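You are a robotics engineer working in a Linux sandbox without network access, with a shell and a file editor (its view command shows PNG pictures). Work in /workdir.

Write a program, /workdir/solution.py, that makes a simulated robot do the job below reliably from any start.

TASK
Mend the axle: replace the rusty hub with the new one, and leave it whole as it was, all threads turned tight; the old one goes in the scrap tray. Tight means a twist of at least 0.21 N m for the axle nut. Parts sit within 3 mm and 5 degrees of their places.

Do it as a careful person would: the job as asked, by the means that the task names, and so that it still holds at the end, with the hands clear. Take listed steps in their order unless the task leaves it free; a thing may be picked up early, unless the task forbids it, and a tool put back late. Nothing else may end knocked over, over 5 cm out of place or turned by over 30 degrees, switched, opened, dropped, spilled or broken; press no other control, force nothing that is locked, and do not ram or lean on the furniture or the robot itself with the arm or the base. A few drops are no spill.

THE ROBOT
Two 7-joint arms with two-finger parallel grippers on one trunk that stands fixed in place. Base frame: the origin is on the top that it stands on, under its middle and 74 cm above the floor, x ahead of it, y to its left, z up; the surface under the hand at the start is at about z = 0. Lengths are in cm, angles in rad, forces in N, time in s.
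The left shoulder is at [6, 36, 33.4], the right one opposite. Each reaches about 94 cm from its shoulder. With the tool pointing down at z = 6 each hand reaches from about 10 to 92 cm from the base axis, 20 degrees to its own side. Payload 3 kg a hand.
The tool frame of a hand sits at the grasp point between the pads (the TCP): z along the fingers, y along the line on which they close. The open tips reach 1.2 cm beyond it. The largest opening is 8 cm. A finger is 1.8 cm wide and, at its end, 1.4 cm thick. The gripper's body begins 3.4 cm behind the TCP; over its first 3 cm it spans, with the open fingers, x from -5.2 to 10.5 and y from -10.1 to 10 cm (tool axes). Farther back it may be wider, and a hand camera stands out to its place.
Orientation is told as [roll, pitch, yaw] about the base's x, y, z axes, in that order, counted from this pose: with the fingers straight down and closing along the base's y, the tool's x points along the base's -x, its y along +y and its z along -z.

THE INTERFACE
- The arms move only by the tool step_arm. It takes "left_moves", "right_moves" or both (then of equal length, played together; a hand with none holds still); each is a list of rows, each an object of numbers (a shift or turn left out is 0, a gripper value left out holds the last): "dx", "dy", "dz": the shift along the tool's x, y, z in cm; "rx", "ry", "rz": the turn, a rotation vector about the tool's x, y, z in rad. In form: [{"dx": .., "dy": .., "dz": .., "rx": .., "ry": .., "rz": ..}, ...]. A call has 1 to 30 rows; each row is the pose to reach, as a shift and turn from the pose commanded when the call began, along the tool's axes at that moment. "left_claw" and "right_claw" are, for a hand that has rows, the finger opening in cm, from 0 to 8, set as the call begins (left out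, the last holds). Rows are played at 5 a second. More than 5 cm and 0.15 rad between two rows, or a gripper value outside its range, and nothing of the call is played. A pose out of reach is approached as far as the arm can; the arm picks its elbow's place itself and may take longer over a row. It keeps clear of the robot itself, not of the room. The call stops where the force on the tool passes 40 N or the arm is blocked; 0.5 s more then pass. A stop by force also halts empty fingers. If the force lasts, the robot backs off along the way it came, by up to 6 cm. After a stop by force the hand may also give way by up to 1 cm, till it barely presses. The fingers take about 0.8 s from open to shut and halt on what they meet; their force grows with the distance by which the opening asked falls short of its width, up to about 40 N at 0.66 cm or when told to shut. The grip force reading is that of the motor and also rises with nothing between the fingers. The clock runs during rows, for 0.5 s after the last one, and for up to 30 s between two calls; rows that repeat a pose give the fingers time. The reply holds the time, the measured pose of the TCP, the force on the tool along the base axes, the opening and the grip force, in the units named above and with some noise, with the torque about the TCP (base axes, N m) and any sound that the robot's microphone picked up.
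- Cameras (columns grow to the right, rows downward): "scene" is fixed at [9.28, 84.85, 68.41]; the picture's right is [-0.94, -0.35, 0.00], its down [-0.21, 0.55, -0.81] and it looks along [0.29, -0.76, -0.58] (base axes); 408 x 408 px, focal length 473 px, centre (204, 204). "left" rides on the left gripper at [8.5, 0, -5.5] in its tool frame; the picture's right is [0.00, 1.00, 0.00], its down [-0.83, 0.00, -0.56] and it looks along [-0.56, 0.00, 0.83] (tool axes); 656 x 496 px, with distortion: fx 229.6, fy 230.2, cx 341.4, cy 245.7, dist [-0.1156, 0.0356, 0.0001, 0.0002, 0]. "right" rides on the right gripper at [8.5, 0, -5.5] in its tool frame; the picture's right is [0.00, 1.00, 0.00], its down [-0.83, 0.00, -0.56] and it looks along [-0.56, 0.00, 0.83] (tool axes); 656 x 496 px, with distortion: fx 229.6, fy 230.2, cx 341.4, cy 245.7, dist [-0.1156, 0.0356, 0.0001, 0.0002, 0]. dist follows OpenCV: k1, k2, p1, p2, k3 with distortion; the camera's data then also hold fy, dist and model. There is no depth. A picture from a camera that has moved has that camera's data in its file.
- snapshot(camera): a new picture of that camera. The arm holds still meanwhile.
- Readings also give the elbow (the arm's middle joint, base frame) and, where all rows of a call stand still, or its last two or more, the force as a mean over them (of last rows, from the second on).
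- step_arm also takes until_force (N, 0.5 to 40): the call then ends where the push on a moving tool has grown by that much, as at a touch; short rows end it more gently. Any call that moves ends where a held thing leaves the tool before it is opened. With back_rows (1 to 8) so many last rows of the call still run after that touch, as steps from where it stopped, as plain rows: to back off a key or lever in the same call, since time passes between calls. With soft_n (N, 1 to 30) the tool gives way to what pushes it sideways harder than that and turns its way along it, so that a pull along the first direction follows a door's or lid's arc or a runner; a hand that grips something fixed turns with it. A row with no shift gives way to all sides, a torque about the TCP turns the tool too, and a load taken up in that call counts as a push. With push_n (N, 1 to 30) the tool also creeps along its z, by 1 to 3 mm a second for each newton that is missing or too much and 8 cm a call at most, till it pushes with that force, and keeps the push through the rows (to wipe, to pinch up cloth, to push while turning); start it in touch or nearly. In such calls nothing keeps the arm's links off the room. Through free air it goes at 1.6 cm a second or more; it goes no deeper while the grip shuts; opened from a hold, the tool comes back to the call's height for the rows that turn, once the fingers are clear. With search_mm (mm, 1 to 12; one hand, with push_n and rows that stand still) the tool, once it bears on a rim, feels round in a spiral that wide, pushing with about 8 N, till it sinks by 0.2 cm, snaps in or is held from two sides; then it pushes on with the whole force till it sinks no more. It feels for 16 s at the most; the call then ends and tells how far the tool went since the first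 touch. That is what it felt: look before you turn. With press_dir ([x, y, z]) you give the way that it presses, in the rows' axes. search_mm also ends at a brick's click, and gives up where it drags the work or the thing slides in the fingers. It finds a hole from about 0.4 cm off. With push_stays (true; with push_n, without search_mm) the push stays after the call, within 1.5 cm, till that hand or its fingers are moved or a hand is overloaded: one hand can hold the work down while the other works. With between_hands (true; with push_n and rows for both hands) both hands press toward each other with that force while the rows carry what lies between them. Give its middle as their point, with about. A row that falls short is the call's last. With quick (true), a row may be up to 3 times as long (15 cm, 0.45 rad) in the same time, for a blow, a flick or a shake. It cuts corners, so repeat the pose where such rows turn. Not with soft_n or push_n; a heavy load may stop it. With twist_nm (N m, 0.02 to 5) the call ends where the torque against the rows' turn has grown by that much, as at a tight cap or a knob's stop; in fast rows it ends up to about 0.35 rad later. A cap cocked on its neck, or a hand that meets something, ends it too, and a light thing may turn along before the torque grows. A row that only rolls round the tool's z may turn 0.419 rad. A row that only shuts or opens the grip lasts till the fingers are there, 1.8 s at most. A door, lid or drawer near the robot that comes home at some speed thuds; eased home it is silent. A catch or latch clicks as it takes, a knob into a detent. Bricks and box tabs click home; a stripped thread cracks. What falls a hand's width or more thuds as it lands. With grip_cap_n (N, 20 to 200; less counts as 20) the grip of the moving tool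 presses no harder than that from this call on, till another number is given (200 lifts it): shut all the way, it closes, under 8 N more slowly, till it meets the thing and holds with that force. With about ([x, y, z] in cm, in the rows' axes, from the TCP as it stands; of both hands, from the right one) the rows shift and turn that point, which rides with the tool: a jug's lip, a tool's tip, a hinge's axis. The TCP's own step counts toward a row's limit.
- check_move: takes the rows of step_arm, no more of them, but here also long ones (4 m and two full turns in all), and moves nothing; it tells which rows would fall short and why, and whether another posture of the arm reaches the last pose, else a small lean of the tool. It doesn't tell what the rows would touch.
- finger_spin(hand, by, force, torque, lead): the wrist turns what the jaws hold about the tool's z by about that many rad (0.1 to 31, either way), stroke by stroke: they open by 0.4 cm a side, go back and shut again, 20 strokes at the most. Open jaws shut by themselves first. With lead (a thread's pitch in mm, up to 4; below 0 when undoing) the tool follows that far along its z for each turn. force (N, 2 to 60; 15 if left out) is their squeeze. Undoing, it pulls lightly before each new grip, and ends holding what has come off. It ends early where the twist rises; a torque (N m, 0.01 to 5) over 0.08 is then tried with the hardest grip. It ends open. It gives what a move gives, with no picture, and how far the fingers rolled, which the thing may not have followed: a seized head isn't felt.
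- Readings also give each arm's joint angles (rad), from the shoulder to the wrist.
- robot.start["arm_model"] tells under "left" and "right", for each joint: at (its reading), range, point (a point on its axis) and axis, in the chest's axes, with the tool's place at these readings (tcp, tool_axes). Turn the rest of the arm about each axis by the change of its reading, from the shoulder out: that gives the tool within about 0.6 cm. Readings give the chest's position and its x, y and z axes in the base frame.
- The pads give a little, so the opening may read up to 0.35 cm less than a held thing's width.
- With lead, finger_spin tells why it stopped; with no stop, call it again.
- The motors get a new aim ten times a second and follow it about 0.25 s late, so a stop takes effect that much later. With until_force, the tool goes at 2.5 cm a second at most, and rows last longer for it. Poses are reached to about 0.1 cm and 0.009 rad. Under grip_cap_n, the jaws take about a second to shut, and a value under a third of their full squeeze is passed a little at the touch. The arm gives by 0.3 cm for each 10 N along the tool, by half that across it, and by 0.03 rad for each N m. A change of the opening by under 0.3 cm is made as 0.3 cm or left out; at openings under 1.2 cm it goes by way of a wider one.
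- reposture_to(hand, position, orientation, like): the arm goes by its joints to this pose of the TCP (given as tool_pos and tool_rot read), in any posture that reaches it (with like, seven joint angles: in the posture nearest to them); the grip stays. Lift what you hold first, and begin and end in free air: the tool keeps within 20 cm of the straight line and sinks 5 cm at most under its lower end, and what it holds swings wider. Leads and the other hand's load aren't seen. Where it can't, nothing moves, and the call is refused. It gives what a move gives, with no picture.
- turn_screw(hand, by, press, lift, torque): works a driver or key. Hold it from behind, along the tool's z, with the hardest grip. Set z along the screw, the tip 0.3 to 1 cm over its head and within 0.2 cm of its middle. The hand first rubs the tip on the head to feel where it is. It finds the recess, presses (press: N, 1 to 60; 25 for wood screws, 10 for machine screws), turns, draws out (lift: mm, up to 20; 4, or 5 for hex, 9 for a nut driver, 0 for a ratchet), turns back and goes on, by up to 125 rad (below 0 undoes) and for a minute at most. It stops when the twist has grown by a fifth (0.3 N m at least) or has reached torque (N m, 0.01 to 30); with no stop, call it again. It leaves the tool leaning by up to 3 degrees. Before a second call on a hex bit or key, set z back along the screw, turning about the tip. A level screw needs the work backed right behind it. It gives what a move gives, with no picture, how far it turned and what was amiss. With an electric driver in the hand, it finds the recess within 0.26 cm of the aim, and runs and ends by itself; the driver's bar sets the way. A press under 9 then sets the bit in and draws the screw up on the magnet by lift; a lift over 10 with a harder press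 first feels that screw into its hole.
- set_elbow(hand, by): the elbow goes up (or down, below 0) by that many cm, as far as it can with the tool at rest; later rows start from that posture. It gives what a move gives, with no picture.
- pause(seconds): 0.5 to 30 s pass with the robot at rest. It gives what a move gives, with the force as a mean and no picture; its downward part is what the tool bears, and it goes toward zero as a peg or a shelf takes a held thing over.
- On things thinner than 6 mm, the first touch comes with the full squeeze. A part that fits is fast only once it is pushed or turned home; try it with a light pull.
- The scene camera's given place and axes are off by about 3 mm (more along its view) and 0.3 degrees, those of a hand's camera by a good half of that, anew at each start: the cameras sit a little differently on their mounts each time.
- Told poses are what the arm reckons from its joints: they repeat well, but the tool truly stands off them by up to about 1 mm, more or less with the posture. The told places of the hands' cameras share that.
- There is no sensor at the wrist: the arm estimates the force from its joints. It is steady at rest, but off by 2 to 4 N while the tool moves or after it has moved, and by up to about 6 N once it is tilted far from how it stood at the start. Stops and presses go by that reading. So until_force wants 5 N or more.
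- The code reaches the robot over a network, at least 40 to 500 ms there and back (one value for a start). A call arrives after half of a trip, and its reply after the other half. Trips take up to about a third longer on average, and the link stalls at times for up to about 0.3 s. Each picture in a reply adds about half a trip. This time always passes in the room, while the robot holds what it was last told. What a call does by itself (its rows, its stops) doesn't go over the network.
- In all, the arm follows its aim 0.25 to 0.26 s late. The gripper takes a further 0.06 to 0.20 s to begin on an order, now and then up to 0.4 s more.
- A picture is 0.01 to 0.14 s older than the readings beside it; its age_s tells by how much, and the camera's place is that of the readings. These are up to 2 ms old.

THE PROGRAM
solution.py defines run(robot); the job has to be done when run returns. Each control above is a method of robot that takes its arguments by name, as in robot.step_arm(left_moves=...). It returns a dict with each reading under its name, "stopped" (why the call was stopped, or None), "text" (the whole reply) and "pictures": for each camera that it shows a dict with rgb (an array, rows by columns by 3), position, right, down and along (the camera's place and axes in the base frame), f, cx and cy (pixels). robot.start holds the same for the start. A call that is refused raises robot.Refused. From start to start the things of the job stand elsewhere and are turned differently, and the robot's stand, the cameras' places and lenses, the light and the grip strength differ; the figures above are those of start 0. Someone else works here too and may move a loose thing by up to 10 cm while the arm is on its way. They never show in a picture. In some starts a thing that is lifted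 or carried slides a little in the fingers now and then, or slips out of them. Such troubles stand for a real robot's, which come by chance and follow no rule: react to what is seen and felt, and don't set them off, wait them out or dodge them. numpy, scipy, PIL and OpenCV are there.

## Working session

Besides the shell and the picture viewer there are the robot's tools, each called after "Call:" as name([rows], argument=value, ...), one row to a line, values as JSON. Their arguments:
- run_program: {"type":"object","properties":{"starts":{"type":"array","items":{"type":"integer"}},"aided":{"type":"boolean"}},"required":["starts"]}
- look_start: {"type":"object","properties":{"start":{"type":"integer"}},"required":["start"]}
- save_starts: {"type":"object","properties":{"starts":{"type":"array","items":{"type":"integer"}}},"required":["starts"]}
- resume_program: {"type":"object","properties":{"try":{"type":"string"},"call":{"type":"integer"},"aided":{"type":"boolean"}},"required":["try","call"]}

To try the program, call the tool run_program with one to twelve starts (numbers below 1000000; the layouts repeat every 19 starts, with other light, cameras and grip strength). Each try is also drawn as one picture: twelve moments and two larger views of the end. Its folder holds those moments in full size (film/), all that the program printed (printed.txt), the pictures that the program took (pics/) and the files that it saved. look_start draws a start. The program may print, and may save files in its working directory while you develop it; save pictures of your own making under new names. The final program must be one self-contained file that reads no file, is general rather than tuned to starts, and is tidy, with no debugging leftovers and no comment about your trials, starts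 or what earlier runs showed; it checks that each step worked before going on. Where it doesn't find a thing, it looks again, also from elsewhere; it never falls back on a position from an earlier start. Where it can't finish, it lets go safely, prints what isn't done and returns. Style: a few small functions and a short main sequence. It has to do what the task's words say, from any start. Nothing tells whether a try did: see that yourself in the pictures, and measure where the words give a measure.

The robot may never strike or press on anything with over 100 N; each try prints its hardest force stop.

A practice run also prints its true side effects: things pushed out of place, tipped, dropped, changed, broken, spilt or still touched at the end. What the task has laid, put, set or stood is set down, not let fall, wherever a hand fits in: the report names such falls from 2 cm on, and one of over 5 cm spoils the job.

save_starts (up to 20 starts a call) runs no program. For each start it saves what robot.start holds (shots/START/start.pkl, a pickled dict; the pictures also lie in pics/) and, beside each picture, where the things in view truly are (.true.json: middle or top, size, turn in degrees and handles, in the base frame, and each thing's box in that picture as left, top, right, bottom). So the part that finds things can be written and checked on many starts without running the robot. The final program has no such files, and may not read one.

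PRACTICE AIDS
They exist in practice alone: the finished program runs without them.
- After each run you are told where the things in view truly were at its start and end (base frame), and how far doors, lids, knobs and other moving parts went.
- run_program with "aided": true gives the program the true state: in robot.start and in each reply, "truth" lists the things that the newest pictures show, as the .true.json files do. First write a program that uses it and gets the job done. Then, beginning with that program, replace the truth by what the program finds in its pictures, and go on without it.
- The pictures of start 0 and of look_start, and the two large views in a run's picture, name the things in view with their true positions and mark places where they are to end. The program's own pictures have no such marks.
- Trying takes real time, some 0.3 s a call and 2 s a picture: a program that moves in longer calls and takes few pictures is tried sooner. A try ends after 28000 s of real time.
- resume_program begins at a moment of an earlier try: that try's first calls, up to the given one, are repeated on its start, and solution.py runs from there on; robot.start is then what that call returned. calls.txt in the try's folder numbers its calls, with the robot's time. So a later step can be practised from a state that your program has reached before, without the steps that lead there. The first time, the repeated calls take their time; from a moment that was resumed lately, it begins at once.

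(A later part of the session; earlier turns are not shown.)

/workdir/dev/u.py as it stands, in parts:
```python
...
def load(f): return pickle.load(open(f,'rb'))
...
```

```bash
cd /workdir; cat src/d_job.py
```

```text
# ---------------------------------------------------------------- the job

LOOK_LEAN = 0.6  # at this lean the camera looks straight down
LOOKOUTS = [(48, 45, 0.2), (50, 20, -0.3), (45, -12, -0.8), (26, 5, -1.0), (30, 30, -0.2)]  # x, y, yaw; left hand
TIGHT = 0.4  # N m
TRIES = 10


class Job:
    """The steps that the hands take on the bench. One hand works at a time while the other rests."""

    def __init__(self, robot):
        self.robot, self.bench = robot, Bench()
        self.hands = [Hand(robot, "left"), Hand(robot, "right")]
        self.hand, self.held, self.grip, self.studs = self.hands[0], None, None, 0.0

    # ------------------------------------------------------------ getting about

    def clearance(self, tool, things, lifts=np.zeros(1)):
        """How far the hand and its load keep from everything, at this pose raised by each of the lifts."""
        points, radii = self.hand.balls(tool, self.hand.opening if self.held else 8)
        floor = (points[:, 2] - radii + 1.0).min() + lifts
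        if self.held:
            load = hull(self.held, tool @ self.grip)
            points, radii = np.vstack([points, load]), np.r_[radii, np.zeros(len(load))]
        points = points + lifts[:, None, None] * UP
        gaps = np.minimum(distance_to(things, points), self.bench.room.gap(points) - 1) - radii
        return np.minimum(gaps.min(1), 3 * floor)

    def travel(self, target):
        """Go to the target, as low as the things in between allow."""
        path = [self.hand.aimed] + self.hand.route(target, 1.5)
        things, lifts = self.bench.others(self.held), np.arange(0, 32, 0.5)
        gaps = np.array([self.clearance(tool, things, lifts) for tool in path])
        need = lifts[np.argmax(gaps >= np.minimum(1.2, gaps.max(1, keepdims=True)), 1)]
        apart = abs(np.arange(len(path)) - np.arange(len(path))[:, None])
        need = (ndimage.maximum_filter1d(need, 3) - 2.0 * apart).max(1)
        raised = [shifted(tool, lift * UP) for tool, lift in zip(path, need)]
        stride = 1 if self.held else 2
        self.hand.go(*raised[stride * (need[0] == 0):-1:stride], *raised[-1:] * int(need[-1] > 0), target, step=3.5)
        self.hand.raise_elbow()

    def choose(self, poses, ignore=(), above=0.0):
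        """The roomiest and handiest of these poses that the arm reaches, coming down from above."""
        def merit(tool):
            span, twist = self.hand.span(moved(tool, (0, 0, -21))), self.hand.twist_at(tool)
            gap = self.clearance(tool, self.bench.others(*ignore))[0]
            awkward = 0.5 * abs(twist) + 0.25 * abs(twist - self.hand.twist) + 0.3 * max(0, 31 - span, span - 68)
            return min(gap, 2.5) + 4 * min(gap, 0) - awkward, gap

        for (_, gap), tool in sorted(((merit(tool), tool) for tool in poses), key=lambda item: -item[0][0])[:8]:
            if gap > -0.8 and self.hand.reaches(tool, above):
                return tool
        return None

    def hands_for(self, point, lean, first):
        """Both hands, the better one for working at this point and lean ahead of the other."""
        def strain(hand):
            return max(0, 33 - 26 * lean - hand.span(point), hand.span(point) - 72), hand is not first
        return sorted(self.hands, key=strain)

    def fitter(self, name):
        """The hand that takes this part off the axle or puts it on."""
        return self.hands_for(self.bench["axle"][:3, 3], PARTS[name].lean, self.hands[0])[0]

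    def use(self, hand):
        """Go on with this hand."""
        if hand is not self.hand:
            self.travel(self.hand.rest)
            self.hand = hand
        if not hand.mount.any():
            self.calibrate()

    # ------------------------------------------------------------ looking

    def look_down(self, point, height):
        """A picture from straight above a point."""
        for hand in self.hands_for(point, LOOK_LEAN, self.hand):
            self.use(hand)
            yaws = hand.yaw_at(point, np.arange(-2.4, 1.7, 0.4))
            for lift in (height, height + 8, height + 16):
                tool = self.choose([tool_pose(point + [2.5 * np.cos(yaw), 2.5 * np.sin(yaw), lift], yaw, LOOK_LEAN)
                                    for yaw in yaws])
                if tool is not None:
                    self.travel(tool)
                    return hand.look()
        raise Setback("there is no place to look from")

    def look_around(self, shift=0):
        """Pictures of the table from high above."""
        hand, views = self.hand, []
        for x, y, yaw in LOOKOUTS:
            tool = tool_pose((x + shift, y * hand.sign, 36), yaw * hand.sign, LOOK_LEAN)
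            if self.bench.room:
                self.travel(tool)
            else:
                hand.go(*hand.route(tool, 4.0))
            views.append(hand.look())
        return views

    def survey(self):
        """Find the axle, the new hub and the tray, and map the rest."""
        bench, views = self.bench, []
        wanted = {"rusty hub": [pose(HUB.seat * UP)], "new hub": [pose()], "tray": rests("tray")}
        self.hands[1].go(self.hands[1].rest)
        for shift in (0, -5, 5):
            views = self.look_around(shift)
            for name in wanted.keys() - bench.keys():
                match, place = bench.refine(name, search(name, wanted[name], TABLE, views)[0][1], views, 0.5)
                if match > LEAST_MATCH[name]:
                    bench[name] = place
            if len(bench) == len(wanted):
                break
        else:
            raise GiveUp(f"not found: {', '.join(wanted.keys() - bench.keys())}")
        bench["rusty hub"][2, 3] = HUB.seat
        bench["axle"] = shifted(bench["rusty hub"], -HUB.seat * UP)
        bench["axle"] = best_turn("axle", bench, views)
        bench.update({name: bench.seat(name) for name in ("spacer", "nut", "cap")})
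        bench.room = Room(views, bench)
        self.studs = heading(bench["rusty hub"][:3, 0]) - heading(bench["axle"][:3, 0])

    def calibrate(self):
        """Look at the axle from several sides, which tells its place and how the camera sits on the hand."""
        bench, views = self.bench, []
        above = bench["axle"][:3, 3] + 21 * UP
        for twist, lean in ((0, 0.55), (1.2, 0), (-2.0, 0), (-1.0, 0), (0, 0)):
            self.travel(tool_pose(above, self.hand.yaw_at(above, twist), lean))
            views.append(self.hand.look())
        places = fit(bench.stack(), bench, views, (0.5, 0.07, 0.0), [0.17] * 3 + [0.003] * 3)
        if edge_share("axle", bench | places, views) < 0.3:
            self.hand.mount[:] = 0
            raise Setback("the axle could not be measured")
        bench.update(places)

    def measure_grip(self, view):
        """See how the held part sits in the fingers. Returns False if it is far from how it was taken."""
        name, things = self.held, self.bench | {self.held: self.hand.pose @ self.grip}
        things[name] = best_shift(name, things, [view], grid([0.0], [0.0], np.arange(-0.9, 0.5, 0.05)))
        things |= fit([name], things, [view], (0.1, 0.15, 0.03))
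        seen = edge_share(name, things, [view]) > 0.3
        if seen:
            self.grip = np.linalg.inv(self.hand.pose) @ things[name]
        self.bench[name] = self.hand.pose @ self.grip
        return seen

    def check(self, name):
        """Look whether a thing is where it should be, and search for it if it isn't."""
        if name not in self.bench or not self.bench.measure(name, [self.hand.look()], 1.0):
            self.find(name)

    def find(self, name):
        """Search for a thing that has fallen or was moved: first near its last place, then all over the table."""
        last = self.bench.pop(name, self.hand.pose)[:3, 3] * [1, 1, 0]
        for hand, shift in ((None, 0), (self.hands[0], 0), (self.hands[1], 0), (self.hands[0], 5)):
            self.use(hand or self.hand)
            views = self.look_around(shift) if hand else [self.look_down(last, 26)]
            if any(self.look_closely(name, guess, views) for guess in self.bench.guesses(name, views)[:3]):
                return
        raise GiveUp(f"the {name} was not found")

    def look_closely(self, name, guess, views):
        """See whether a missing thing lies near this place, and how."""
        corners, near = hull(name, guess), middle(name, guess)
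        close = self.look_down(np.r_[near[:2], corners[:, 2].max()], 6 + np.ptp(corners[:, 0]) / 2)
        return self.bench.recognise(name, near, [close, min(views, key=lambda view: np.linalg.norm(view.eye - near))])

    # ------------------------------------------------------------ handling

    def plan_grasp(self, name):
        """Take the hand that gets at a part, and return its pose and the ease that it needs."""
        bench, on_axle = self.bench, self.bench.on_axle(name)
        for hand in self.hands_for(bench[name][:3, 3], PARTS[name].lean, self.fitter(name)):
            self.use(hand)
            for ease in (0,) if on_axle else (0, -0.3, 0.3, -0.6, 0.6):
                tool = self.choose(bench.grasps(name, ease), bench.stack() if on_axle else [name], 6)
                if tool is not None:
                    return tool, ease
        raise GiveUp(f"no hand can get at the {name}")

    def reach_for(self, name):
        """Bring the open fingers around a part, correcting by sight on the way."""
        tool, ease = self.plan_grasp(name)
        bench, hand, on_axle = self.bench, self.hand, self.bench.on_axle(name)
        hover = max(hull(name, bench[name])[:, 2].max(), AXLE_TIP * on_axle) + 3.2 - tool[2, 3]
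        hand.jaws(PARTS[name].width + 2.8)
        for height in (hover, 0):
            if height:
                self.travel(shifted(tool, height * UP))
            elif hand.lower(tool[2, 3], 0.45) and hand.pose[2, 3] > tool[2, 3] + 0.3:
                raise Setback("the fingers met something")
            view = hand.look()
            if on_axle:
                bench.measure_axle(view)
            if not bench.measure(name, [view], 1.5 if height and not on_axle else 0.5):
                raise Setback("it is no longer there")
            tool = min(bench.grasps(name, ease), key=lambda other: np.linalg.norm(difference(tool, other)[3:]))
            hand.aim(shifted(tool, height * UP))

    def take(self, name):
        """Grip a part and lift it clear; the nut is unscrewed."""
        self.reach_for(name)
        bench, hand = self.bench, self.hand
        grip = np.linalg.inv(hand.pose) @ bench[name]
        if name == "nut" and bench.over_axle(bench[name][:3, 3], 0.5) and upright(bench[name]):
            hand.jaws(4.5)
            hand.spin(-1, "come off")
        else:
            hand.jaws(0)
        if abs(hand.opening - PARTS[name].width) > 0.6:
            raise Setback("the fingers did not get hold of it")
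        self.held, self.grip = name, grip
        if bench.on_axle(name):
            hand.rise(1.0, step=0.15)
        self.lift()

    def lift(self):
        """Raise the held part straight up, off the axle or the table."""
        self.bench[self.held] = self.hand.pose @ self.grip
        clear = AXLE_TIP + 1.3 - hull(self.held, self.bench[self.held])[:, 2].min()
        self.hand.rise(max(clear, 0.1) if self.bench.on_axle(self.held) else 1.5)

    def upright_lean(self):
        """The hand's lean at which the held part is upright."""
        return np.arctan2(self.grip[0, 2], -self.grip[2, 2])

    def carry(self, goals, height, ignore=()):
        """Bring the held part above the best of these places, and return that place."""
        tool = self.choose([goal @ np.linalg.inv(self.grip) for goal in goals], [self.held, *ignore], height)
        if tool is None:
            raise Setback("the hand cannot get to its place")
        self.travel(shifted(tool, height * UP))
        return tool @ self.grip

    def release(self):
        """Open the fingers and raise them till they are above everything around them."""
        if self.held:
            self.bench[self.held], self.held = self.hand.pose @ self.grip, None
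        self.hand.jaws(self.hand.opening + 1.6)
        lifts = np.arange(0, 20, 0.5)
        below = self.hand.pose[:3, 3] + grid([-3, 0, 3], [-3, 0, 3], [-2.8]) + lifts[:, None, None] * UP
        blocked = (distance_to(self.bench, below).min(1) < 0.3) | (below[:, 0, 2] < 0)
        self.hand.rise(lifts[blocked].max(initial=0) + 0.5)

    def set_down(self, spot):
        """Put the held part down on this spot, as upright as the hand can turn it."""
        name, hand, lean = self.held, self.hand, np.clip(self.upright_lean(), *LEANS)
        goal = self.carry([resting(name, tool_pose(spot, yaw, lean) @ self.grip, spot) for yaw in around(16)], 1.5)
        self.measure_grip(hand.look())
        hand.aim(shifted(goal, 1.2 * UP) @ np.linalg.inv(self.grip))
        if not hand.lower(hand.pose[2, 3] - 2.5, 0.2):
            raise Setback("it did not come to stand")
        self.release()
        if tilt_of(goal) < 0.6:
            goal = pose(turn=heading(goal[:3, 0]) * UP)
        self.bench[name] = resting(name, goal, np.r_[middle(name, self.bench[name])[:2], spot[2]])
        self.check(name)

    def park(self):
        """Put the held part down on the open table."""
        self.set_down(self.bench.free_spot(self.held, [self.hand, self.fitter(self.held)]))

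    def slide_on(self, name, depth):
        """Bring the held part down over the axle till its underside is at this height."""
        bench, hand = self.bench, self.hand
        turns = np.arange(4) * np.pi / 2 + self.studs if name == "new hub" else around(16)
        goals = [bench["axle"] @ pose(depth * UP, turn * UP) for turn in turns]
        goal, view = self.carry(goals, AXLE_TIP + 1.3 - depth, bench.stack()), hand.look()
        if not self.measure_grip(view):
            raise Setback("it sits askew in the fingers")
        bench.measure_axle(view, name)
        goal[:3, 3] = moved(bench["axle"], depth * UP)
        tool = goal @ np.linalg.inv(self.grip)
        hand.aim(shifted(tool, (AXLE_TIP + 0.6 - depth) * UP))
        hand.lower(tool[2, 3] - 0.5)
        if hand.pose[2, 3] > tool[2, 3] + 0.3:
            hand.press(9, search_mm=4)
        if hand.pose[2, 3] > tool[2, 3] + 0.45:
            raise Setback("it does not go onto the axle")

    def press_home(self):
        """Press the held cap till it clicks."""
        for force in (20, 30):
            self.hand.press(force, rows=8)
            if "snap" in self.hand.text:
                return
        raise Setback("it does not click home")

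    def let_go(self):
        """After a setback: put down what the hand still holds, and draw back."""
        if self.held and abs(self.hand.opening - PARTS[self.held].width) < 0.6 and "left the" not in self.hand.stopped:
            self.lift()
            self.park()
        else:
            self.release()

    # ------------------------------------------------------------ the steps; each says whether it is done

    def take_off(self, name):
        if self.bench[name][2, 3] > 0.3 or not upright(self.bench[name]):
            self.take(name)
            self.park()
        return self.bench[name][2, 3] <= 0.3 and upright(self.bench[name])

    def scrap(self, name):
        self.check("tray")
        if not self.bench.in_tray(name):
            self.take(name)
            self.set_down(moved(self.bench["tray"], TRAY_FLOOR * UP))
        return self.bench.in_tray(name)

    def put_on(self, name):
        if name in ("new hub", "spacer") and self.bench.seated(name):
            return True
        self.take(name)
        if self.hand is not self.fitter(name) or abs(self.upright_lean() - PARTS[name].lean) > 0.15:
            self.park()
            return False
        self.slide_on(name, THREAD_START if name == "nut" else PARTS[name].seat)
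        if name == "cap":
            self.press_home()
        if name == "nut":
            self.held, self.bench[name] = None, self.bench.seat(name)
            self.hand.spin(1, "rose to the torque", torque=TIGHT)
        self.release()
        self.check(name)
        return self.bench.seated(name)

    def keep_at(self, step, name):
        """Do a step; after a setback let go, look where the part is and do it again."""
        setback = None
        for _ in range(TRIES):
            try:
                if setback:
                    self.let_go()
                    self.check(name)
                    setback = None
                if step(name):
                    return
            except Setback as error:
                setback = error
                print(f"{name}: {setback}")
        raise GiveUp("it did not work in several tries")


def run(robot):
    job = Job(robot)
    steps = [(job.take_off, "cap"), (job.take_off, "nut"), (job.take_off, "spacer"), (job.scrap, "rusty hub"),
             (job.put_on, "new hub"), (job.put_on, "spacer"), (job.put_on, "nut"), (job.put_on, "cap")]
    try:
        job.survey()
        while steps:
            job.keep_at(*steps[0])
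            steps.pop(0)
        print("The axle is mended.")
    except (GiveUp, Setback, robot.Refused) as reason:
        print(f"Stopped: {reason}. Not done:", ", ".join(f"{step.__name__} {name}" for step, name in steps))
```

```bash
cd /workdir; cat src/z_debug.py src/y_drops.py src/x_capdata.py dev/u.py dev/t6.py
```

```text
# ======== debug wrapper (not part of the final program)
import pickle, time as _time
np.set_printoptions(precision=2, suppress=True, linewidth=220)
_NM = {'dust cap': 'cap', 'axle nut': 'nut', 'thrust spacer': 'spacer', 'rusty hub': 'rusty hub', 'new hub': 'new hub', 'scrap tray': 'tray'}
_LOG, _DEPTH, _S, _STACK = open("log.txt", "w", buffering=1), [0], dict(t=0, n=0, truth={}, job=None, shots=[]), []
def _log(*a): print(f"{_S['n']:3d} {_S['t']:6.1f}" + "  " * _DEPTH[0], *a, file=_LOG)
class _Counting:
    def __init__(s, r): s._r, s.start = r, r.start
    def __getattr__(s, k):
        def call(**a): _S['n'] += 1; return getattr(s._r, k)(**a)
        return call
class _Robot:
    def __init__(s, r): s._r, s.start, s.Refused = _Counting(r), r.start, r.Refused
    def __getattr__(s, k):
        def call(**a):
            hook = globals().get("_HOOK")
            r = hook(s._r, k, a) if hook else getattr(s._r, k)(**a)
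            _S['t'] = r.get('time', _S['t']); j = _S['job']; sd = j.hand.side
            for t in r.get('truth') or []:
                if t['name'] in _NM and k == 'snapshot': _S['truth'][_NM[t['name']]] = t
            if k == 'snapshot':
                p = dict(r['pictures'][a['camera']]); h = j.hand
                pickle.dump(dict(pic={q: v for q, v in p.items() if q != 'rgb'}, png=cv2.imencode('.png', p['rgb'])[1], truth=r.get('truth'), things=dict(j.bench), mount=h.mount.copy(), white=h.white / h.white[1], opening=h.opening, tool=h.pose, held=j.held, grip=j.grip, stack=list(_STACK), who=_S.get('who'), side=sd, studs=j.studs), open(f"v{_S['n']:03d}.pkl", "wb"))
                _log("snapshot")
            elif k == 'check_move':
                if "every row is in reach" not in r['text']: _log("check: NO", r['text'].split("\n")[-1][:130])
            else:
                ex = [l[:60] for l in r['text'].split("\n") if l.startswith(("heard", "fingers rolled")) or ("out of reach" in l and k != 'set_elbow')]
                o = {q: (len(v) if q.endswith('moves') else v) for q, v in a.items() if q not in ('press_dir', 'hand', 'force', 'lead')}
                _log(k[:4] + ('R' if sd == 'right' else ''), *[f"{q[-5:]}={v:.3g}" for q, v in o.items()], np.array(r[sd + '_tool_pos']), np.array(r[sd + '_tool_rot']), 'F', np.array(r[sd + '_wrist_force']).round(), 'op', r[sd + '_opening'], *(['q', np.array(r[sd + '_joint angles']).round(1)] if k != 'step_arm' or len(a.get(sd + '_moves', [])) > 12 else []), (r['stopped'] or '').split('hand): ')[-1][:60], *ex)
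            return r
        return call
def _vs(name):
    j, t = _S['job'], _S['truth'].get(name)
    if name not in j.bench: return f"(true {t.get('centre')} tilt {t.get('tilt')})" if t else ''
    p = j.bench[name]; m = middle(name, p)
    o = f"at {m} yaw {np.degrees(heading(p[:3, 0])):.0f} tilt {np.degrees(tilt_of(p)):.0f}"
    if t: o += f" ERR {m - (t.get('centre') or t['top'])} true tilt {t.get('tilt')} yaw {t['yaw']}"
    return o
def _wrap(cls, name):
    f = getattr(cls, name)
    def g(self, *a, **k):
        if cls is Job: _S['job'] = self
        j = _S['job']; who = a[0] if a and isinstance(a[0], str) else j.held
        if who and name in ('find', 'take', 'check'): _S['who'] = who
        if name not in ('measure', 'measure_grip', 'measure_axle', 'refine', 'travel', 'lift', 'guesses', 'recognise', 'release', 'carry'): _log(">", name, who or '', _vs(who) if name in ('take',) else '')
        _DEPTH[0] += 1; _STACK.append(name); before = j.bench.get('axle'); g0 = j.grip
        try: r = f(self, *a, **k)
        except (Setback, GiveUp) as e:
            if not hasattr(e, 'told'): _log("SETBACK", e); e.told = 1
            raise
        finally: _DEPTH[0] -= 1; _STACK.pop()
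        if name == 'refine': _S['match'] = r[0]
        if name == 'refine' and 'measure' not in _STACK: _log("refine", who, f"{r[0]:.2f}", middle(who, r[1]), f"tilt {np.degrees(tilt_of(a[1])):.0f}->{np.degrees(tilt_of(r[1])):.0f}")
        if name == 'measure': _log("measure", who, r, f"m={_S['match']:.2f}", _vs(who))
        if name == 'measure_grip': _log("grip", who, r, f"e={edge_share(who, j.bench, [a[0]]):.2f}", 'change', difference(g0, j.grip), _vs(who))
        if name in ('measure_axle', 'calibrate'): _log("axle", j.bench['axle'][:3, 3], difference(before, j.bench['axle'])[:3], j.hand.mount if name == 'calibrate' else '')
        if name in ('take_off', 'scrap', 'put_on', 'find', 'look_closely'): _log("<", name, who, r, _vs(who), f"cpu {_time.process_time():.0f}")
        return r
    g.__name__ = name; setattr(cls, name, g)
for _n in "survey calibrate measure measure_axle measure_grip refine guesses recognise travel lift look_closely check find take carry release set_down slide_on press_home let_go take_off scrap put_on turn_over".split():
    for _c in (Job, Bench):
        if hasattr(_c, _n): _wrap(_c, _n)
_run = run
def run(robot):
    try: _run(_Robot(robot))
    finally: _log("END cpu", _time.process_time())


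# ======== practice drops (not part of the final program)
_DROP_P = 0.3
def _HOOK(robot, name, args):
    j = _S['job']
    if 'rng' not in _S: _S['rng'] = np.random.default_rng(int(robot.start['pictures']['left']['rgb'].sum()) % 100000)
    rng = _S['rng']
    if name == 'step_arm' and j and j.held and _STACK[-1] in ('travel', 'lift') and _S.get('drops', 0) < 7 and rng.random() < _DROP_P * (0.4 if _STACK[-1] == 'lift' else 1):
        _S['drops'] = _S.get('drops', 0) + 1; sd = j.hand.side; mv, cl = sd + '_moves', sd + '_claw'
        rows = args[mv]; k = int(rng.integers(1, max(2, len(rows) - 1)))
        P = [pose([r[q] for q in ROW_KEYS[:3]], [r[q] for q in ROW_KEYS[3:]]) for r in rows]
        r = robot.step_arm(**{mv: rows[:k]})
        rest = [dict(zip(ROW_KEYS, map(float, difference(np.eye(4), np.linalg.inv(P[k - 1]) @ p)))) for p in P[k:k + 2]] or [{}]
        _log("PRACTICE DROP", j.held, "at", np.array(r[sd + '_tool_pos']))
        robot.step_arm(**{mv: rest, cl: min(8, r[sd + '_opening'] + 0.9)})
        r = dict(robot.step_arm(**{mv: [{}], cl: 0})); r['stopped'] = 'practice: it left the tool'
        return r
    return getattr(robot, name)(**args)


# ======== practice: data of toppled caps
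def _views(job, p, tag):
    _S['who'] = tag
    job.look_down(np.r_[p[:2] + [8, 9], 0], 26); job.look_down(np.r_[p[:2], 4.5], 8.5)
    for tw in (1.2, 0, -1.2, -2.4):
        t = job.choose([tool_pose(np.r_[p[:2], z], job.hand.yaw_at(p, tw), 0.0) for z in (9,)])
        if t is not None: job.travel(t); job.hand.look()
def _true(job):
    job.hand.look(); t = _S['truth']['cap']; _log('TRUE', t); return np.array(t['centre']), t['tilt']
def _run(robot):
    job = Job(robot); b = job.bench; job.survey(); job.take('cap'); h = job.hand
    spot = b.free_spot('rusty hub', [h])
    def put(lean):
        goal = job.carry([resting('cap', tool_pose(spot, yaw, lean) @ job.grip, spot) for yaw in around(16)], 1.5)
        h.lower(h.pose[2, 3] - 2.5, 0.2); job.release(); robot.pause(seconds=2); job.look_down(spot, 26)
        p, tilt = _true(job); return goal, p, tilt
    def grab():
        tool, ease = job.plan_grasp('cap'); h.jaws(7.5); job.travel(shifted(tool, 5 * UP)); h.look(); h.lower(tool[2, 3], 0.45); h.look(); h.jaws(0)
        job.held, job.grip = 'cap', np.linalg.inv(h.pose) @ b['cap']; job.lift(); h.look()
    def lying(p, head):
        b.pop('cap', 0); v = job.look_down(np.r_[p[:2], 4.5], 8.5)
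        c = [resting('cap', pose(turn=(head + d) * UP) @ pose(turn=(0, np.pi / 2, 0)), p * [1, 1, 0]) for d in np.arange(-0.7, 0.71, 0.1)]
        b['cap'] = max(c, key=lambda q: edge_share('cap', b | {'cap': q}, [v])); _log('POSE', b['cap'][:3, 2], head)
    goal, p, tilt = put(0.95)
    if tilt < 80: return
    lying(p, heading(goal[:3, 2])); _views(job, p, 'lying')
    b['cap'] = resting('cap', pose(turn=np.pi * UP) @ b['cap'], p * [1, 1, 0]); grab()
    goal, p, tilt = put(np.clip(job.upright_lean(), *LEANS))
    if tilt < 170: return
    b['cap'] = resting('cap', pose(turn=(0, np.pi, 0)), p * [1, 1, 0]); _views(job, p, 'upturned'); grab()
    goal, p, tilt = put(np.clip(job.upright_lean(), *LEANS))
    if not 80 < tilt < 100: return
    lying(p, heading(goal[:3, 2])); _views(job, p, 'lying'); grab()
    goal, p, tilt = put(np.clip(job.upright_lean(), *LEANS))
    b['cap'] = resting('cap', pose(), p * [1, 1, 0]); _views(job, p, 'upright')
import sys,pickle,glob,time,types
exec(''.join(open(f'/workdir/src/{n}.py').read() for n in ('a_see','b_move','c_bench','d_job')))
np.set_printoptions(precision=2,suppress=True,linewidth=200)
def load(f): return pickle.load(open(f,'rb'))
def shot(f,mount=None):
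    d=load(f); p=dict(d['pic'],rgb=cv2.imdecode(d['png'],1)); d['view']=View(p,d['opening'],d['mount'] if mount is None else mount,d['white']); return d
_rooms={}
def fakejob(run,n):
    fs=sorted(glob.glob(f'/workdir/runs/{run}/v*.pkl')); d=shot(f'/workdir/runs/{run}/v{n:03d}.pkl')
    st=load('/workdir/shots/0/start.pkl'); j=Job(types.SimpleNamespace(start=st)); j.bench.update(d['things']); j.held,j.grip=d['held'],d['grip']
    h=j.hand=j.hands[d.get('side')=='right']; h.aimed=h.pose=d['tool']; h.opening=d['opening']; h.twist=h.twist_at(h.pose); h.mount=d['mount']
    if run not in _rooms: _rooms[run]=Room([shot(f)['view'] for f in fs[:5]],shot(fs[5])['things'])
    j.bench.room=_rooms[run]; return j,d
NM = {'dust cap': 'cap', 'axle nut': 'nut', 'thrust spacer': 'spacer', 'rusty hub': 'rusty hub', 'new hub': 'new hub', 'scrap tray': 'tray'}
def truth(d,name): return next((t for t in d['truth'] or [] if NM.get(t['name'])==name and 'centre' in t),None)
def draw(view,things,names,box=None,sc=3,gain=.75,out=640):
    im=view.picture['rgb'][...,::-1]; pts=[np.zeros(0,complex)]
    for n in names:
        px,sh=view.project(moved(things[n],outline(n,things,view.eye,.25))[:,0]); pts.append(px[sh])
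    px=np.concatenate(pts)
    if box is None:
        c=px.mean() if len(px) else 340+240j; h=int(320/sc); box=(int(c.real)-h,int(c.imag)-h,2*h)
    x0,y0,w=box; sc=out/w; M=np.float32([[sc,0,-(x0-.5)*sc-.5],[0,sc,-(y0-.5)*sc-.5]])
    im=cv2.warpAffine((255*(im/255.)**gain).astype(np.uint8),M,(out,out),flags=cv2.INTER_CUBIC)
    for p in px: cv2.circle(im,(int((M[0]@[p.real,p.imag,1])*16),int((M[1]@[p.real,p.imag,1])*16)),12,(0,255,0),-1,cv2.LINE_AA,4)
    return im
def sheet(ims,cols,f='/workdir/v/m.png',sc=1):
    ims=list(ims)
    while len(ims)%cols: ims.append(np.zeros_like(ims[0]))
    im=np.vstack([np.hstack(ims[i:i+cols]) for i in range(0,len(ims),cols)]); cv2.imwrite(f,cv2.resize(im,None,fx=sc,fy=sc,interpolation=cv2.INTER_AREA))
def label(im,t): cv2.putText(im,t,(4,14),0,.5,(0,255,255),1); return im
exec(open('/workdir/dev/u.py').read())
ims=[]
for run,n in (('021_start0',40),('021_start3',39),('021_start15',39),('021_start9',43)):
    j,d=fakejob(run,n); b=j.bench; b.pop('cap'); t=time.time()
    R=Bench.refine
    def rf(self,*a):
        r=R(self,*a); print('   ',round(r[0],2),middle(a[0],r[1]),round(np.degrees(tilt_of(r[1])))); return r
    Bench.refine=rf
    print(run,truth(d,'cap')); g=b.guesses('cap',[d['view']]); print(len(g),time.time()-t); Bench.refine=R
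    if g: ims.append(draw(d['view'],b|{'cap':g[0]},['cap'],sc=6,out=400))
sheet(ims,4)
```

```bash
cd /workdir; python3 -c "
import pickle,numpy as np
s=pickle.load(open('shots/0/start.pkl','rb'))
m=s['arm_model']['left']
for k,v in m.items():
    if isinstance(v,list) and isinstance(v[0],dict):
        for j in v: print(j)
    else: print(k,v)
"; ls runs | tail -30; grep -h " q \[" runs/024_start*/log.txt | sed 's/  */ /g' | cut -c1-170 | head -50
```

```text
at [-0.29985, -0.50545, 0.02775, 2.5323, 0.01518, 1.11527, -0.28274]
range [[-2.86234, 2.86234], [-1.72788, 1.72788], [-2.86234, 2.86234], [0.10472, 3.03687], [-2.86234, 2.86234], [-0.57596, 3.12414], [-3.64774, 2.07694]]
point [[6.0, 36.0, 0.0], [6.0, 36.0, 0.0], [-8.62, 31.48, 27.65], [-1.66, 33.39, 31.64], [34.98, 43.89, 22.14], [34.98, 43.89, 22.14], [43.42, 46.34, 11.43]]
axis [[0.0, 0.0, -1.0], [-0.2954, 0.9554, 0.0], [0.4626, 0.1431, -0.8749], [-0.2722, 0.9622, 0.0134], [-0.8622, -0.25, 0.4405], [-0.2786, 0.9604, -0.0002], [0.0005, 0.0004, 1.0]]
slides [False, False, False, False, False, False, False]
tcp [43.42, 46.33, 1.43]
tool_axes [[-1.0, 0.0003, 0.0005], [0.0003, 1.0, -0.0004], [-0.0005, -0.0004, -1.0]]
014_start33
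014_start35
014_start7
015_start0
016_start37
017_start1
017_start10
017_start14
017_start15
017_start17
017_start3
017_start31
017_start5
017_start8
017_start9
018_start0
019_start0
020_start0
021_start0
021_start15
021_start3
021_start9
022_start9
023_start9
024_start1
024_start12
024_start25
024_start36
024_start4
024_start9
 16 37.3 step moves=24 [29.98 8.88 21.04] [-0. 0. -2.49] F [0. 1. 0.] op 8.01 q [ 0.8 -0.4 0.1 2.8 0. 0.7 -1.7] 
 34 63.8 step moves=20 [50.36 0.19 4.95] [ 0. 0.95 -1.76] F [1. 1. 0.] op 4.53 q [ 0.7 0.9 0.2 1.6 -0.8 1.5 -0.4] 
 35 66.7 step moves=14 force=8 [50.42 0.09 3.4 ] [ 0. 0.95 -1.77] F [0. 0. 0.] op 4.53 q [ 0.8 0.9 0.2 1.5 -0.8 1.5 -0.4] the force on the tool changed by as much as was 
 38 72.1 paus conds=2 [50.39 0.15 9.36] [ 0. 0.95 -1.76] F [1. 1. 0.] op 6.14 q [ 0.7 0.8 0.2 1.6 -0.8 1.6 -0.5] 
 53 87.2 step moves=19 [50.16 -0.91 9.04] [0. 0. 0.51] F [ 1. 1. -1.] op 6.14 q [ 0.7 0.5 -0. 2.1 0. 0.6 1.2] 
 63 98.7 set_ by=20 [50.23 -0.9 9. ] [ 0. 0. -3.1] F [-0. 0. -0.] op 6.14 q [ 0.4 0.5 0.3 2.1 -0.3 0.6 -2.2] 
 67 103.5 step moves=13 [50.18 -0.85 7.36] [-0. -0.4 -1.76] F [1. 0. 1.] op 7.55 q [ 0.2 0.5 0.4 2.2 0.5 0.3 -1.6] 
 69 107.1 step moves=13 force=8 [50.14 -0.89 2.32] [-0. -0.4 -1.76] F [0. 2. 1.] op 7.55 q [ 0.2 0.7 0.4 2.2 0.4 0.2 -1.6] 
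 76 116.8 step moves=14 force=8 [50.47 0.41 2.58] [ 0. 0.9 -1.76] F [2. 2. 2.] op 4.53 q [ 1.2 0.9 -0.4 1.6 -0.4 1.3 -0.7] the force on the tool changed by as much as was
 79 122.2 paus conds=2 [50.5 0.46 8.11] [ 0. 0.9 -1.76] F [ 1. -0. 0.] op 6.14 q [ 1.2 0.8 -0.4 1.7 -0.4 1.3 -0.7] 
 91 134.6 step moves=19 [50.42 -0.03 9.01] [ 0. -0. 0.52] F [-0. 2. 0.] op 6.14 q [ 1.3 0.6 -0.6 2.1 0.5 0.6 0.8] 
 92 136.2 set_ by=20 [50.44 0.07 8.96] [ 0. -0. 0.52] F [1. 1. 1.] op 6.14 q [ 0.8 0.5 -0.1 2.1 0.1 0.6 1.1] 
105 151.3 step moves=13 [50.36 0.02 7.08] [-0. 0.9 -1.96] F [0. 0. 0.] op 7.55 q [ 0.9 0.7 0.1 1.7 -0.8 1.3 -0.6] 
107 154.9 step moves=13 force=8 [50.38 -0.04 2.07] [-0. 0.9 -1.96] F [-0. 1. 2.] op 7.55 q [ 0.9 0.8 0. 1.7 -0.8 1.3 -0.5] 
113 162.2 step moves=15 [50.54 0.49 4.21] [ 0. -0.4 -0.98] F [0. 1. 1.] op 4.64 q [ 0.3 0.6 0.3 2.3 -0.2 -0.1 -0.3] 
114 165.4 step moves=14 force=8 [50.49 0.46 2.61] [ 0. -0.4 -0.98] F [0. 2. 1.] op 4.64 q [ 0.4 0.6 0.2 2.3 -0.2 -0.2 -0.3] the force on the tool changed by as much as wa
117 170.7 paus conds=2 [50.51 0.48 8.61] [ 0.01 -0.4 -0.98] F [-1. 1. -0.] op 6.25 q [ 0.3 0.5 0.3 2.4 -0.2 -0. -0.3] 
119 174.1 step moves=13 [50.8 -2.01 26.1 ] [-0. 0.6 -1.47] F [ 2. 1. -1.] op 6.25 q [ 0.5 0.5 0.4 1.5 -0.5 1.7 -0.5] 
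132 187.4 step moves=19 [49.09 1.16 9.06] [0. 0. 0.52] F [2. 1. 1.] op 6.25 q [ 0.6 0.4 0.1 2.2 -0.1 0.5 1.2] 
142 198.7 set_ by=20 [49.09 1.1 9.04] [ 0. -0.01 -3.08] F [-0. 1. 0.] op 6.25 q [ 0.2 0.5 0.5 2.2 -0.4 0.6 -2.1] 
146 205.2 step moves=21 [49.07 1.07 7.29] [ 0.01 0.9 -0.97] F [ 0. -0. 3.] op 7.55 q [ 0.8 1. -0. 1.3 -0.2 1.8 -0.2] 
148 208.7 step moves=13 force=8 [49.14 1.1 2.31] [ 0.01 0.9 -0.97] F [-0. 1. 0.] op 7.55 q [ 0.8 1.1 -0. 1.3 -0.2 1.7 -0.2] 
155 218.3 step moves=14 force=8 [50.54 0.48 2.76] [-0. -0.4 -0.98] F [0. 1. 0.] op 4.62 q [ 0.4 0.6 0.3 2.3 0. -0.2 -0.4] the force on the tool changed by as much as was 
158 223.5 paus conds=2 [50.54 0.53 8.23] [-0. -0.4 -0.98] F [-0. 1. 1.] op 6.23 q [ 0.3 0.5 0.3 2.4 0. -0.1 -0.4] 
160 226.9 step moves=13 [50.82 -1.99 26.06] [-0. 0.6 -1.48] F [1. 0. 0.] op 6.23 q [ 0.6 0.5 0.2 1.6 -0.4 1.6 -0.5] 
170 236.5 step moves=16 [49.13 1.53 9. ] [0. 0. 0.53] F [-0. 1. 0.] op 6.23 q [ 0.7 0.4 -0. 2.2 0. 0.5 1.2] 
 14 29.9 step moves=13 [35.23 13.79 21.02] [-0. -0. 0.55] F [-1. -1. -2.] op 7.99 q [ 0. -0.4 0.7 2.8 0.4 0.7 0.9] 
 16 35.4 step moves=24 [35.1 13.74 20.96] [-0. 0. -2.3] F [-0. 1. -2.] op 7.99 q [ 0.5 -0.4 0.2 2.8 0.1 0.7 -1.7] 
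 33 59.0 step moves=21 [55.46 3.13 5.03] [ 0.01 0.95 -1.77] F [-3. 1. -2.] op 4.54 q [ 0.6 0.9 0.3 1.5 -0.9 1.6 -0.5] 
 34 62.0 step moves=14 force=8 [55.52 3.09 3.4 ] [ 0.01 0.95 -1.77] F [-5. 0. -2.] op 4.54 q [ 0.6 1. 0.3 1.5 -0.9 1.5 -0.5] the force on the tool changed by as much as w
 37 66.8 paus conds=2 [55.48 3.11 9.36] [ 0.01 0.95 -1.77] F [-4. 2. -4.] op 6.15 q [ 0.6 0.8 0.3 1.6 -0.9 1.6 -0.5] 
 52 80.7 step moves=22 [55.28 3.39 9. ] [ 0. -0. 0.61] F [-1. -1. 1.] op 6.15 q [ 0.5 0.5 0.1 2.1 -0.1 0.6 1.3] 
 62 91.2 set_ by=20 [55.33 3.43 9.01] [ 0.01 0. -2.98] F [ 0. 1. -2.] op 6.15 q [ 0.2 0.5 0.4 2.1 -0.3 0.6 -2.2] 
 68 98.6 step moves=13 force=8 [55.26 3.4 2.31] [-0.01 -0.4 -1.77] F [0. 0. 1.] op 7.55 q [ 0.1 0.7 0.5 2.1 0.3 0.3 -1.6] 
 75 107.6 step moves=14 force=8 [55.47 3.51 2.63] [ 0. 0.9 -1.77] F [-3. 1. -3.] op 4.55 q [ 1. 0.9 -0.3 1.6 -0.5 1.2 -0.7] the force on the tool changed by as much as wa
 78 112.5 paus conds=2 [55.45 3.5 8.12] [ 0. 0.9 -1.77] F [-3. 1. -2.] op 6.15 q [ 1.1 0.8 -0.3 1.6 -0.5 1.3 -0.7] 
 90 124.2 step moves=22 [55.33 3.01 9.04] [0. 0. 0.61] F [-1. 1. -1.] op 6.15 q [ 1.1 0.6 -0.5 2. 0.5 0.6 0.9] 
103 137.8 step moves=13 [55.27 2.98 7.08] [-0.01 0.9 -1.97] F [-4. 2. -2.] op 7.55 q [ 1.2 0.8 -0.5 1.8 -0.5 1.1 -0.8] 
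105 141.1 step moves=13 force=8 [55.29 2.98 2.07] [-0.01 0.9 -1.97] F [-4. 2. -1.] op 7.55 q [ 1.2 0.9 -0.4 1.7 -0.5 1.1 -0.8] 
111 147.8 step moves=15 [55.52 3.47 4.29] [ 0. -0.39 -0.98] F [-2. -0. -0.] op 4.65 q [ 0.3 0.6 0.3 2.2 0.6 -0. -1. ] 
112 150.3 step moves=14 force=8 [55.53 3.47 2.74] [ 0. -0.39 -0.98] F [-3. 2. 1.] op 4.65 q [ 0.3 0.7 0.3 2.2 0.6 -0.1 -1.1] the force on the tool changed by as much as w
115 155.2 paus conds=2 [55.48 3.49 8.71] [ 0. -0.4 -0.98] F [-1. -1. 0.] op 6.24 q [ 0.4 0.5 0.2 2.2 0.6 0.1 -1. ] 
117 158.5 step moves=13 [54.93 1.16 26.05] [ 0. 0.6 -1.78] F [-2. 1. -3.] op 6.24 q [ 0.9 0.4 -0.1 1.7 -0.5 1.4 -0.9] 
130 169.6 step moves=19 [54.09 4.24 9.01] [0. 0. 0.62] F [-1. 1. 0.] op 6.24 q [ 1. 0.5 -0.4 2.1 0.4 0.6 1. ] 
145 186.3 step moves=13 force=8 [54.1 4.15 2.28] [-0. -0.4 2.17] F [-1. 0. -1.] op 7.55 q [ 0.3 0.8 0.4 1.7 -0.5 1.1 -3.2] 
151 195.0 step moves=24 [55.53 3.55 4.23] [ 0. 0.9 -1.77] F [-2. 2. -2.] op 4.58 q [ 1.3 1. -0.6 1.6 -0.3 1.2 -0.8] 
152 197.6 step moves=14 force=8 [55.52 3.51 2.94] [ 0. 0.9 -1.77] F [-3. -1. -2.] op 4.58 q [ 1.2 1. -0.6 1.6 -0.3 1.2 -0.8] the force on the tool changed by as much as w
155 202.4 paus conds=2 [55.53 3.52 8.41] [ 0. 0.9 -1.77] F [-4. 1. -3.] op 6.17 q [ 1.3 0.9 -0.6 1.6 -0.3 1.2 -0.8] 
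167 213.8 step moves=22 [55.37 2.64 9.02] [0. 0. 0.61] F [-1. -0. -1.] op 6.17 q [ 1.3 0.7 -0.8 2. 0.7 0.7 0.7] 
168 215.2 set_ by=20 [55.4 2.66 8.98] [0. 0. 0.6] F [-1. 0. 0.] op 6.17 q [ 0.9 0.5 -0.3 2. 0.3 0.6 1. ] 
```

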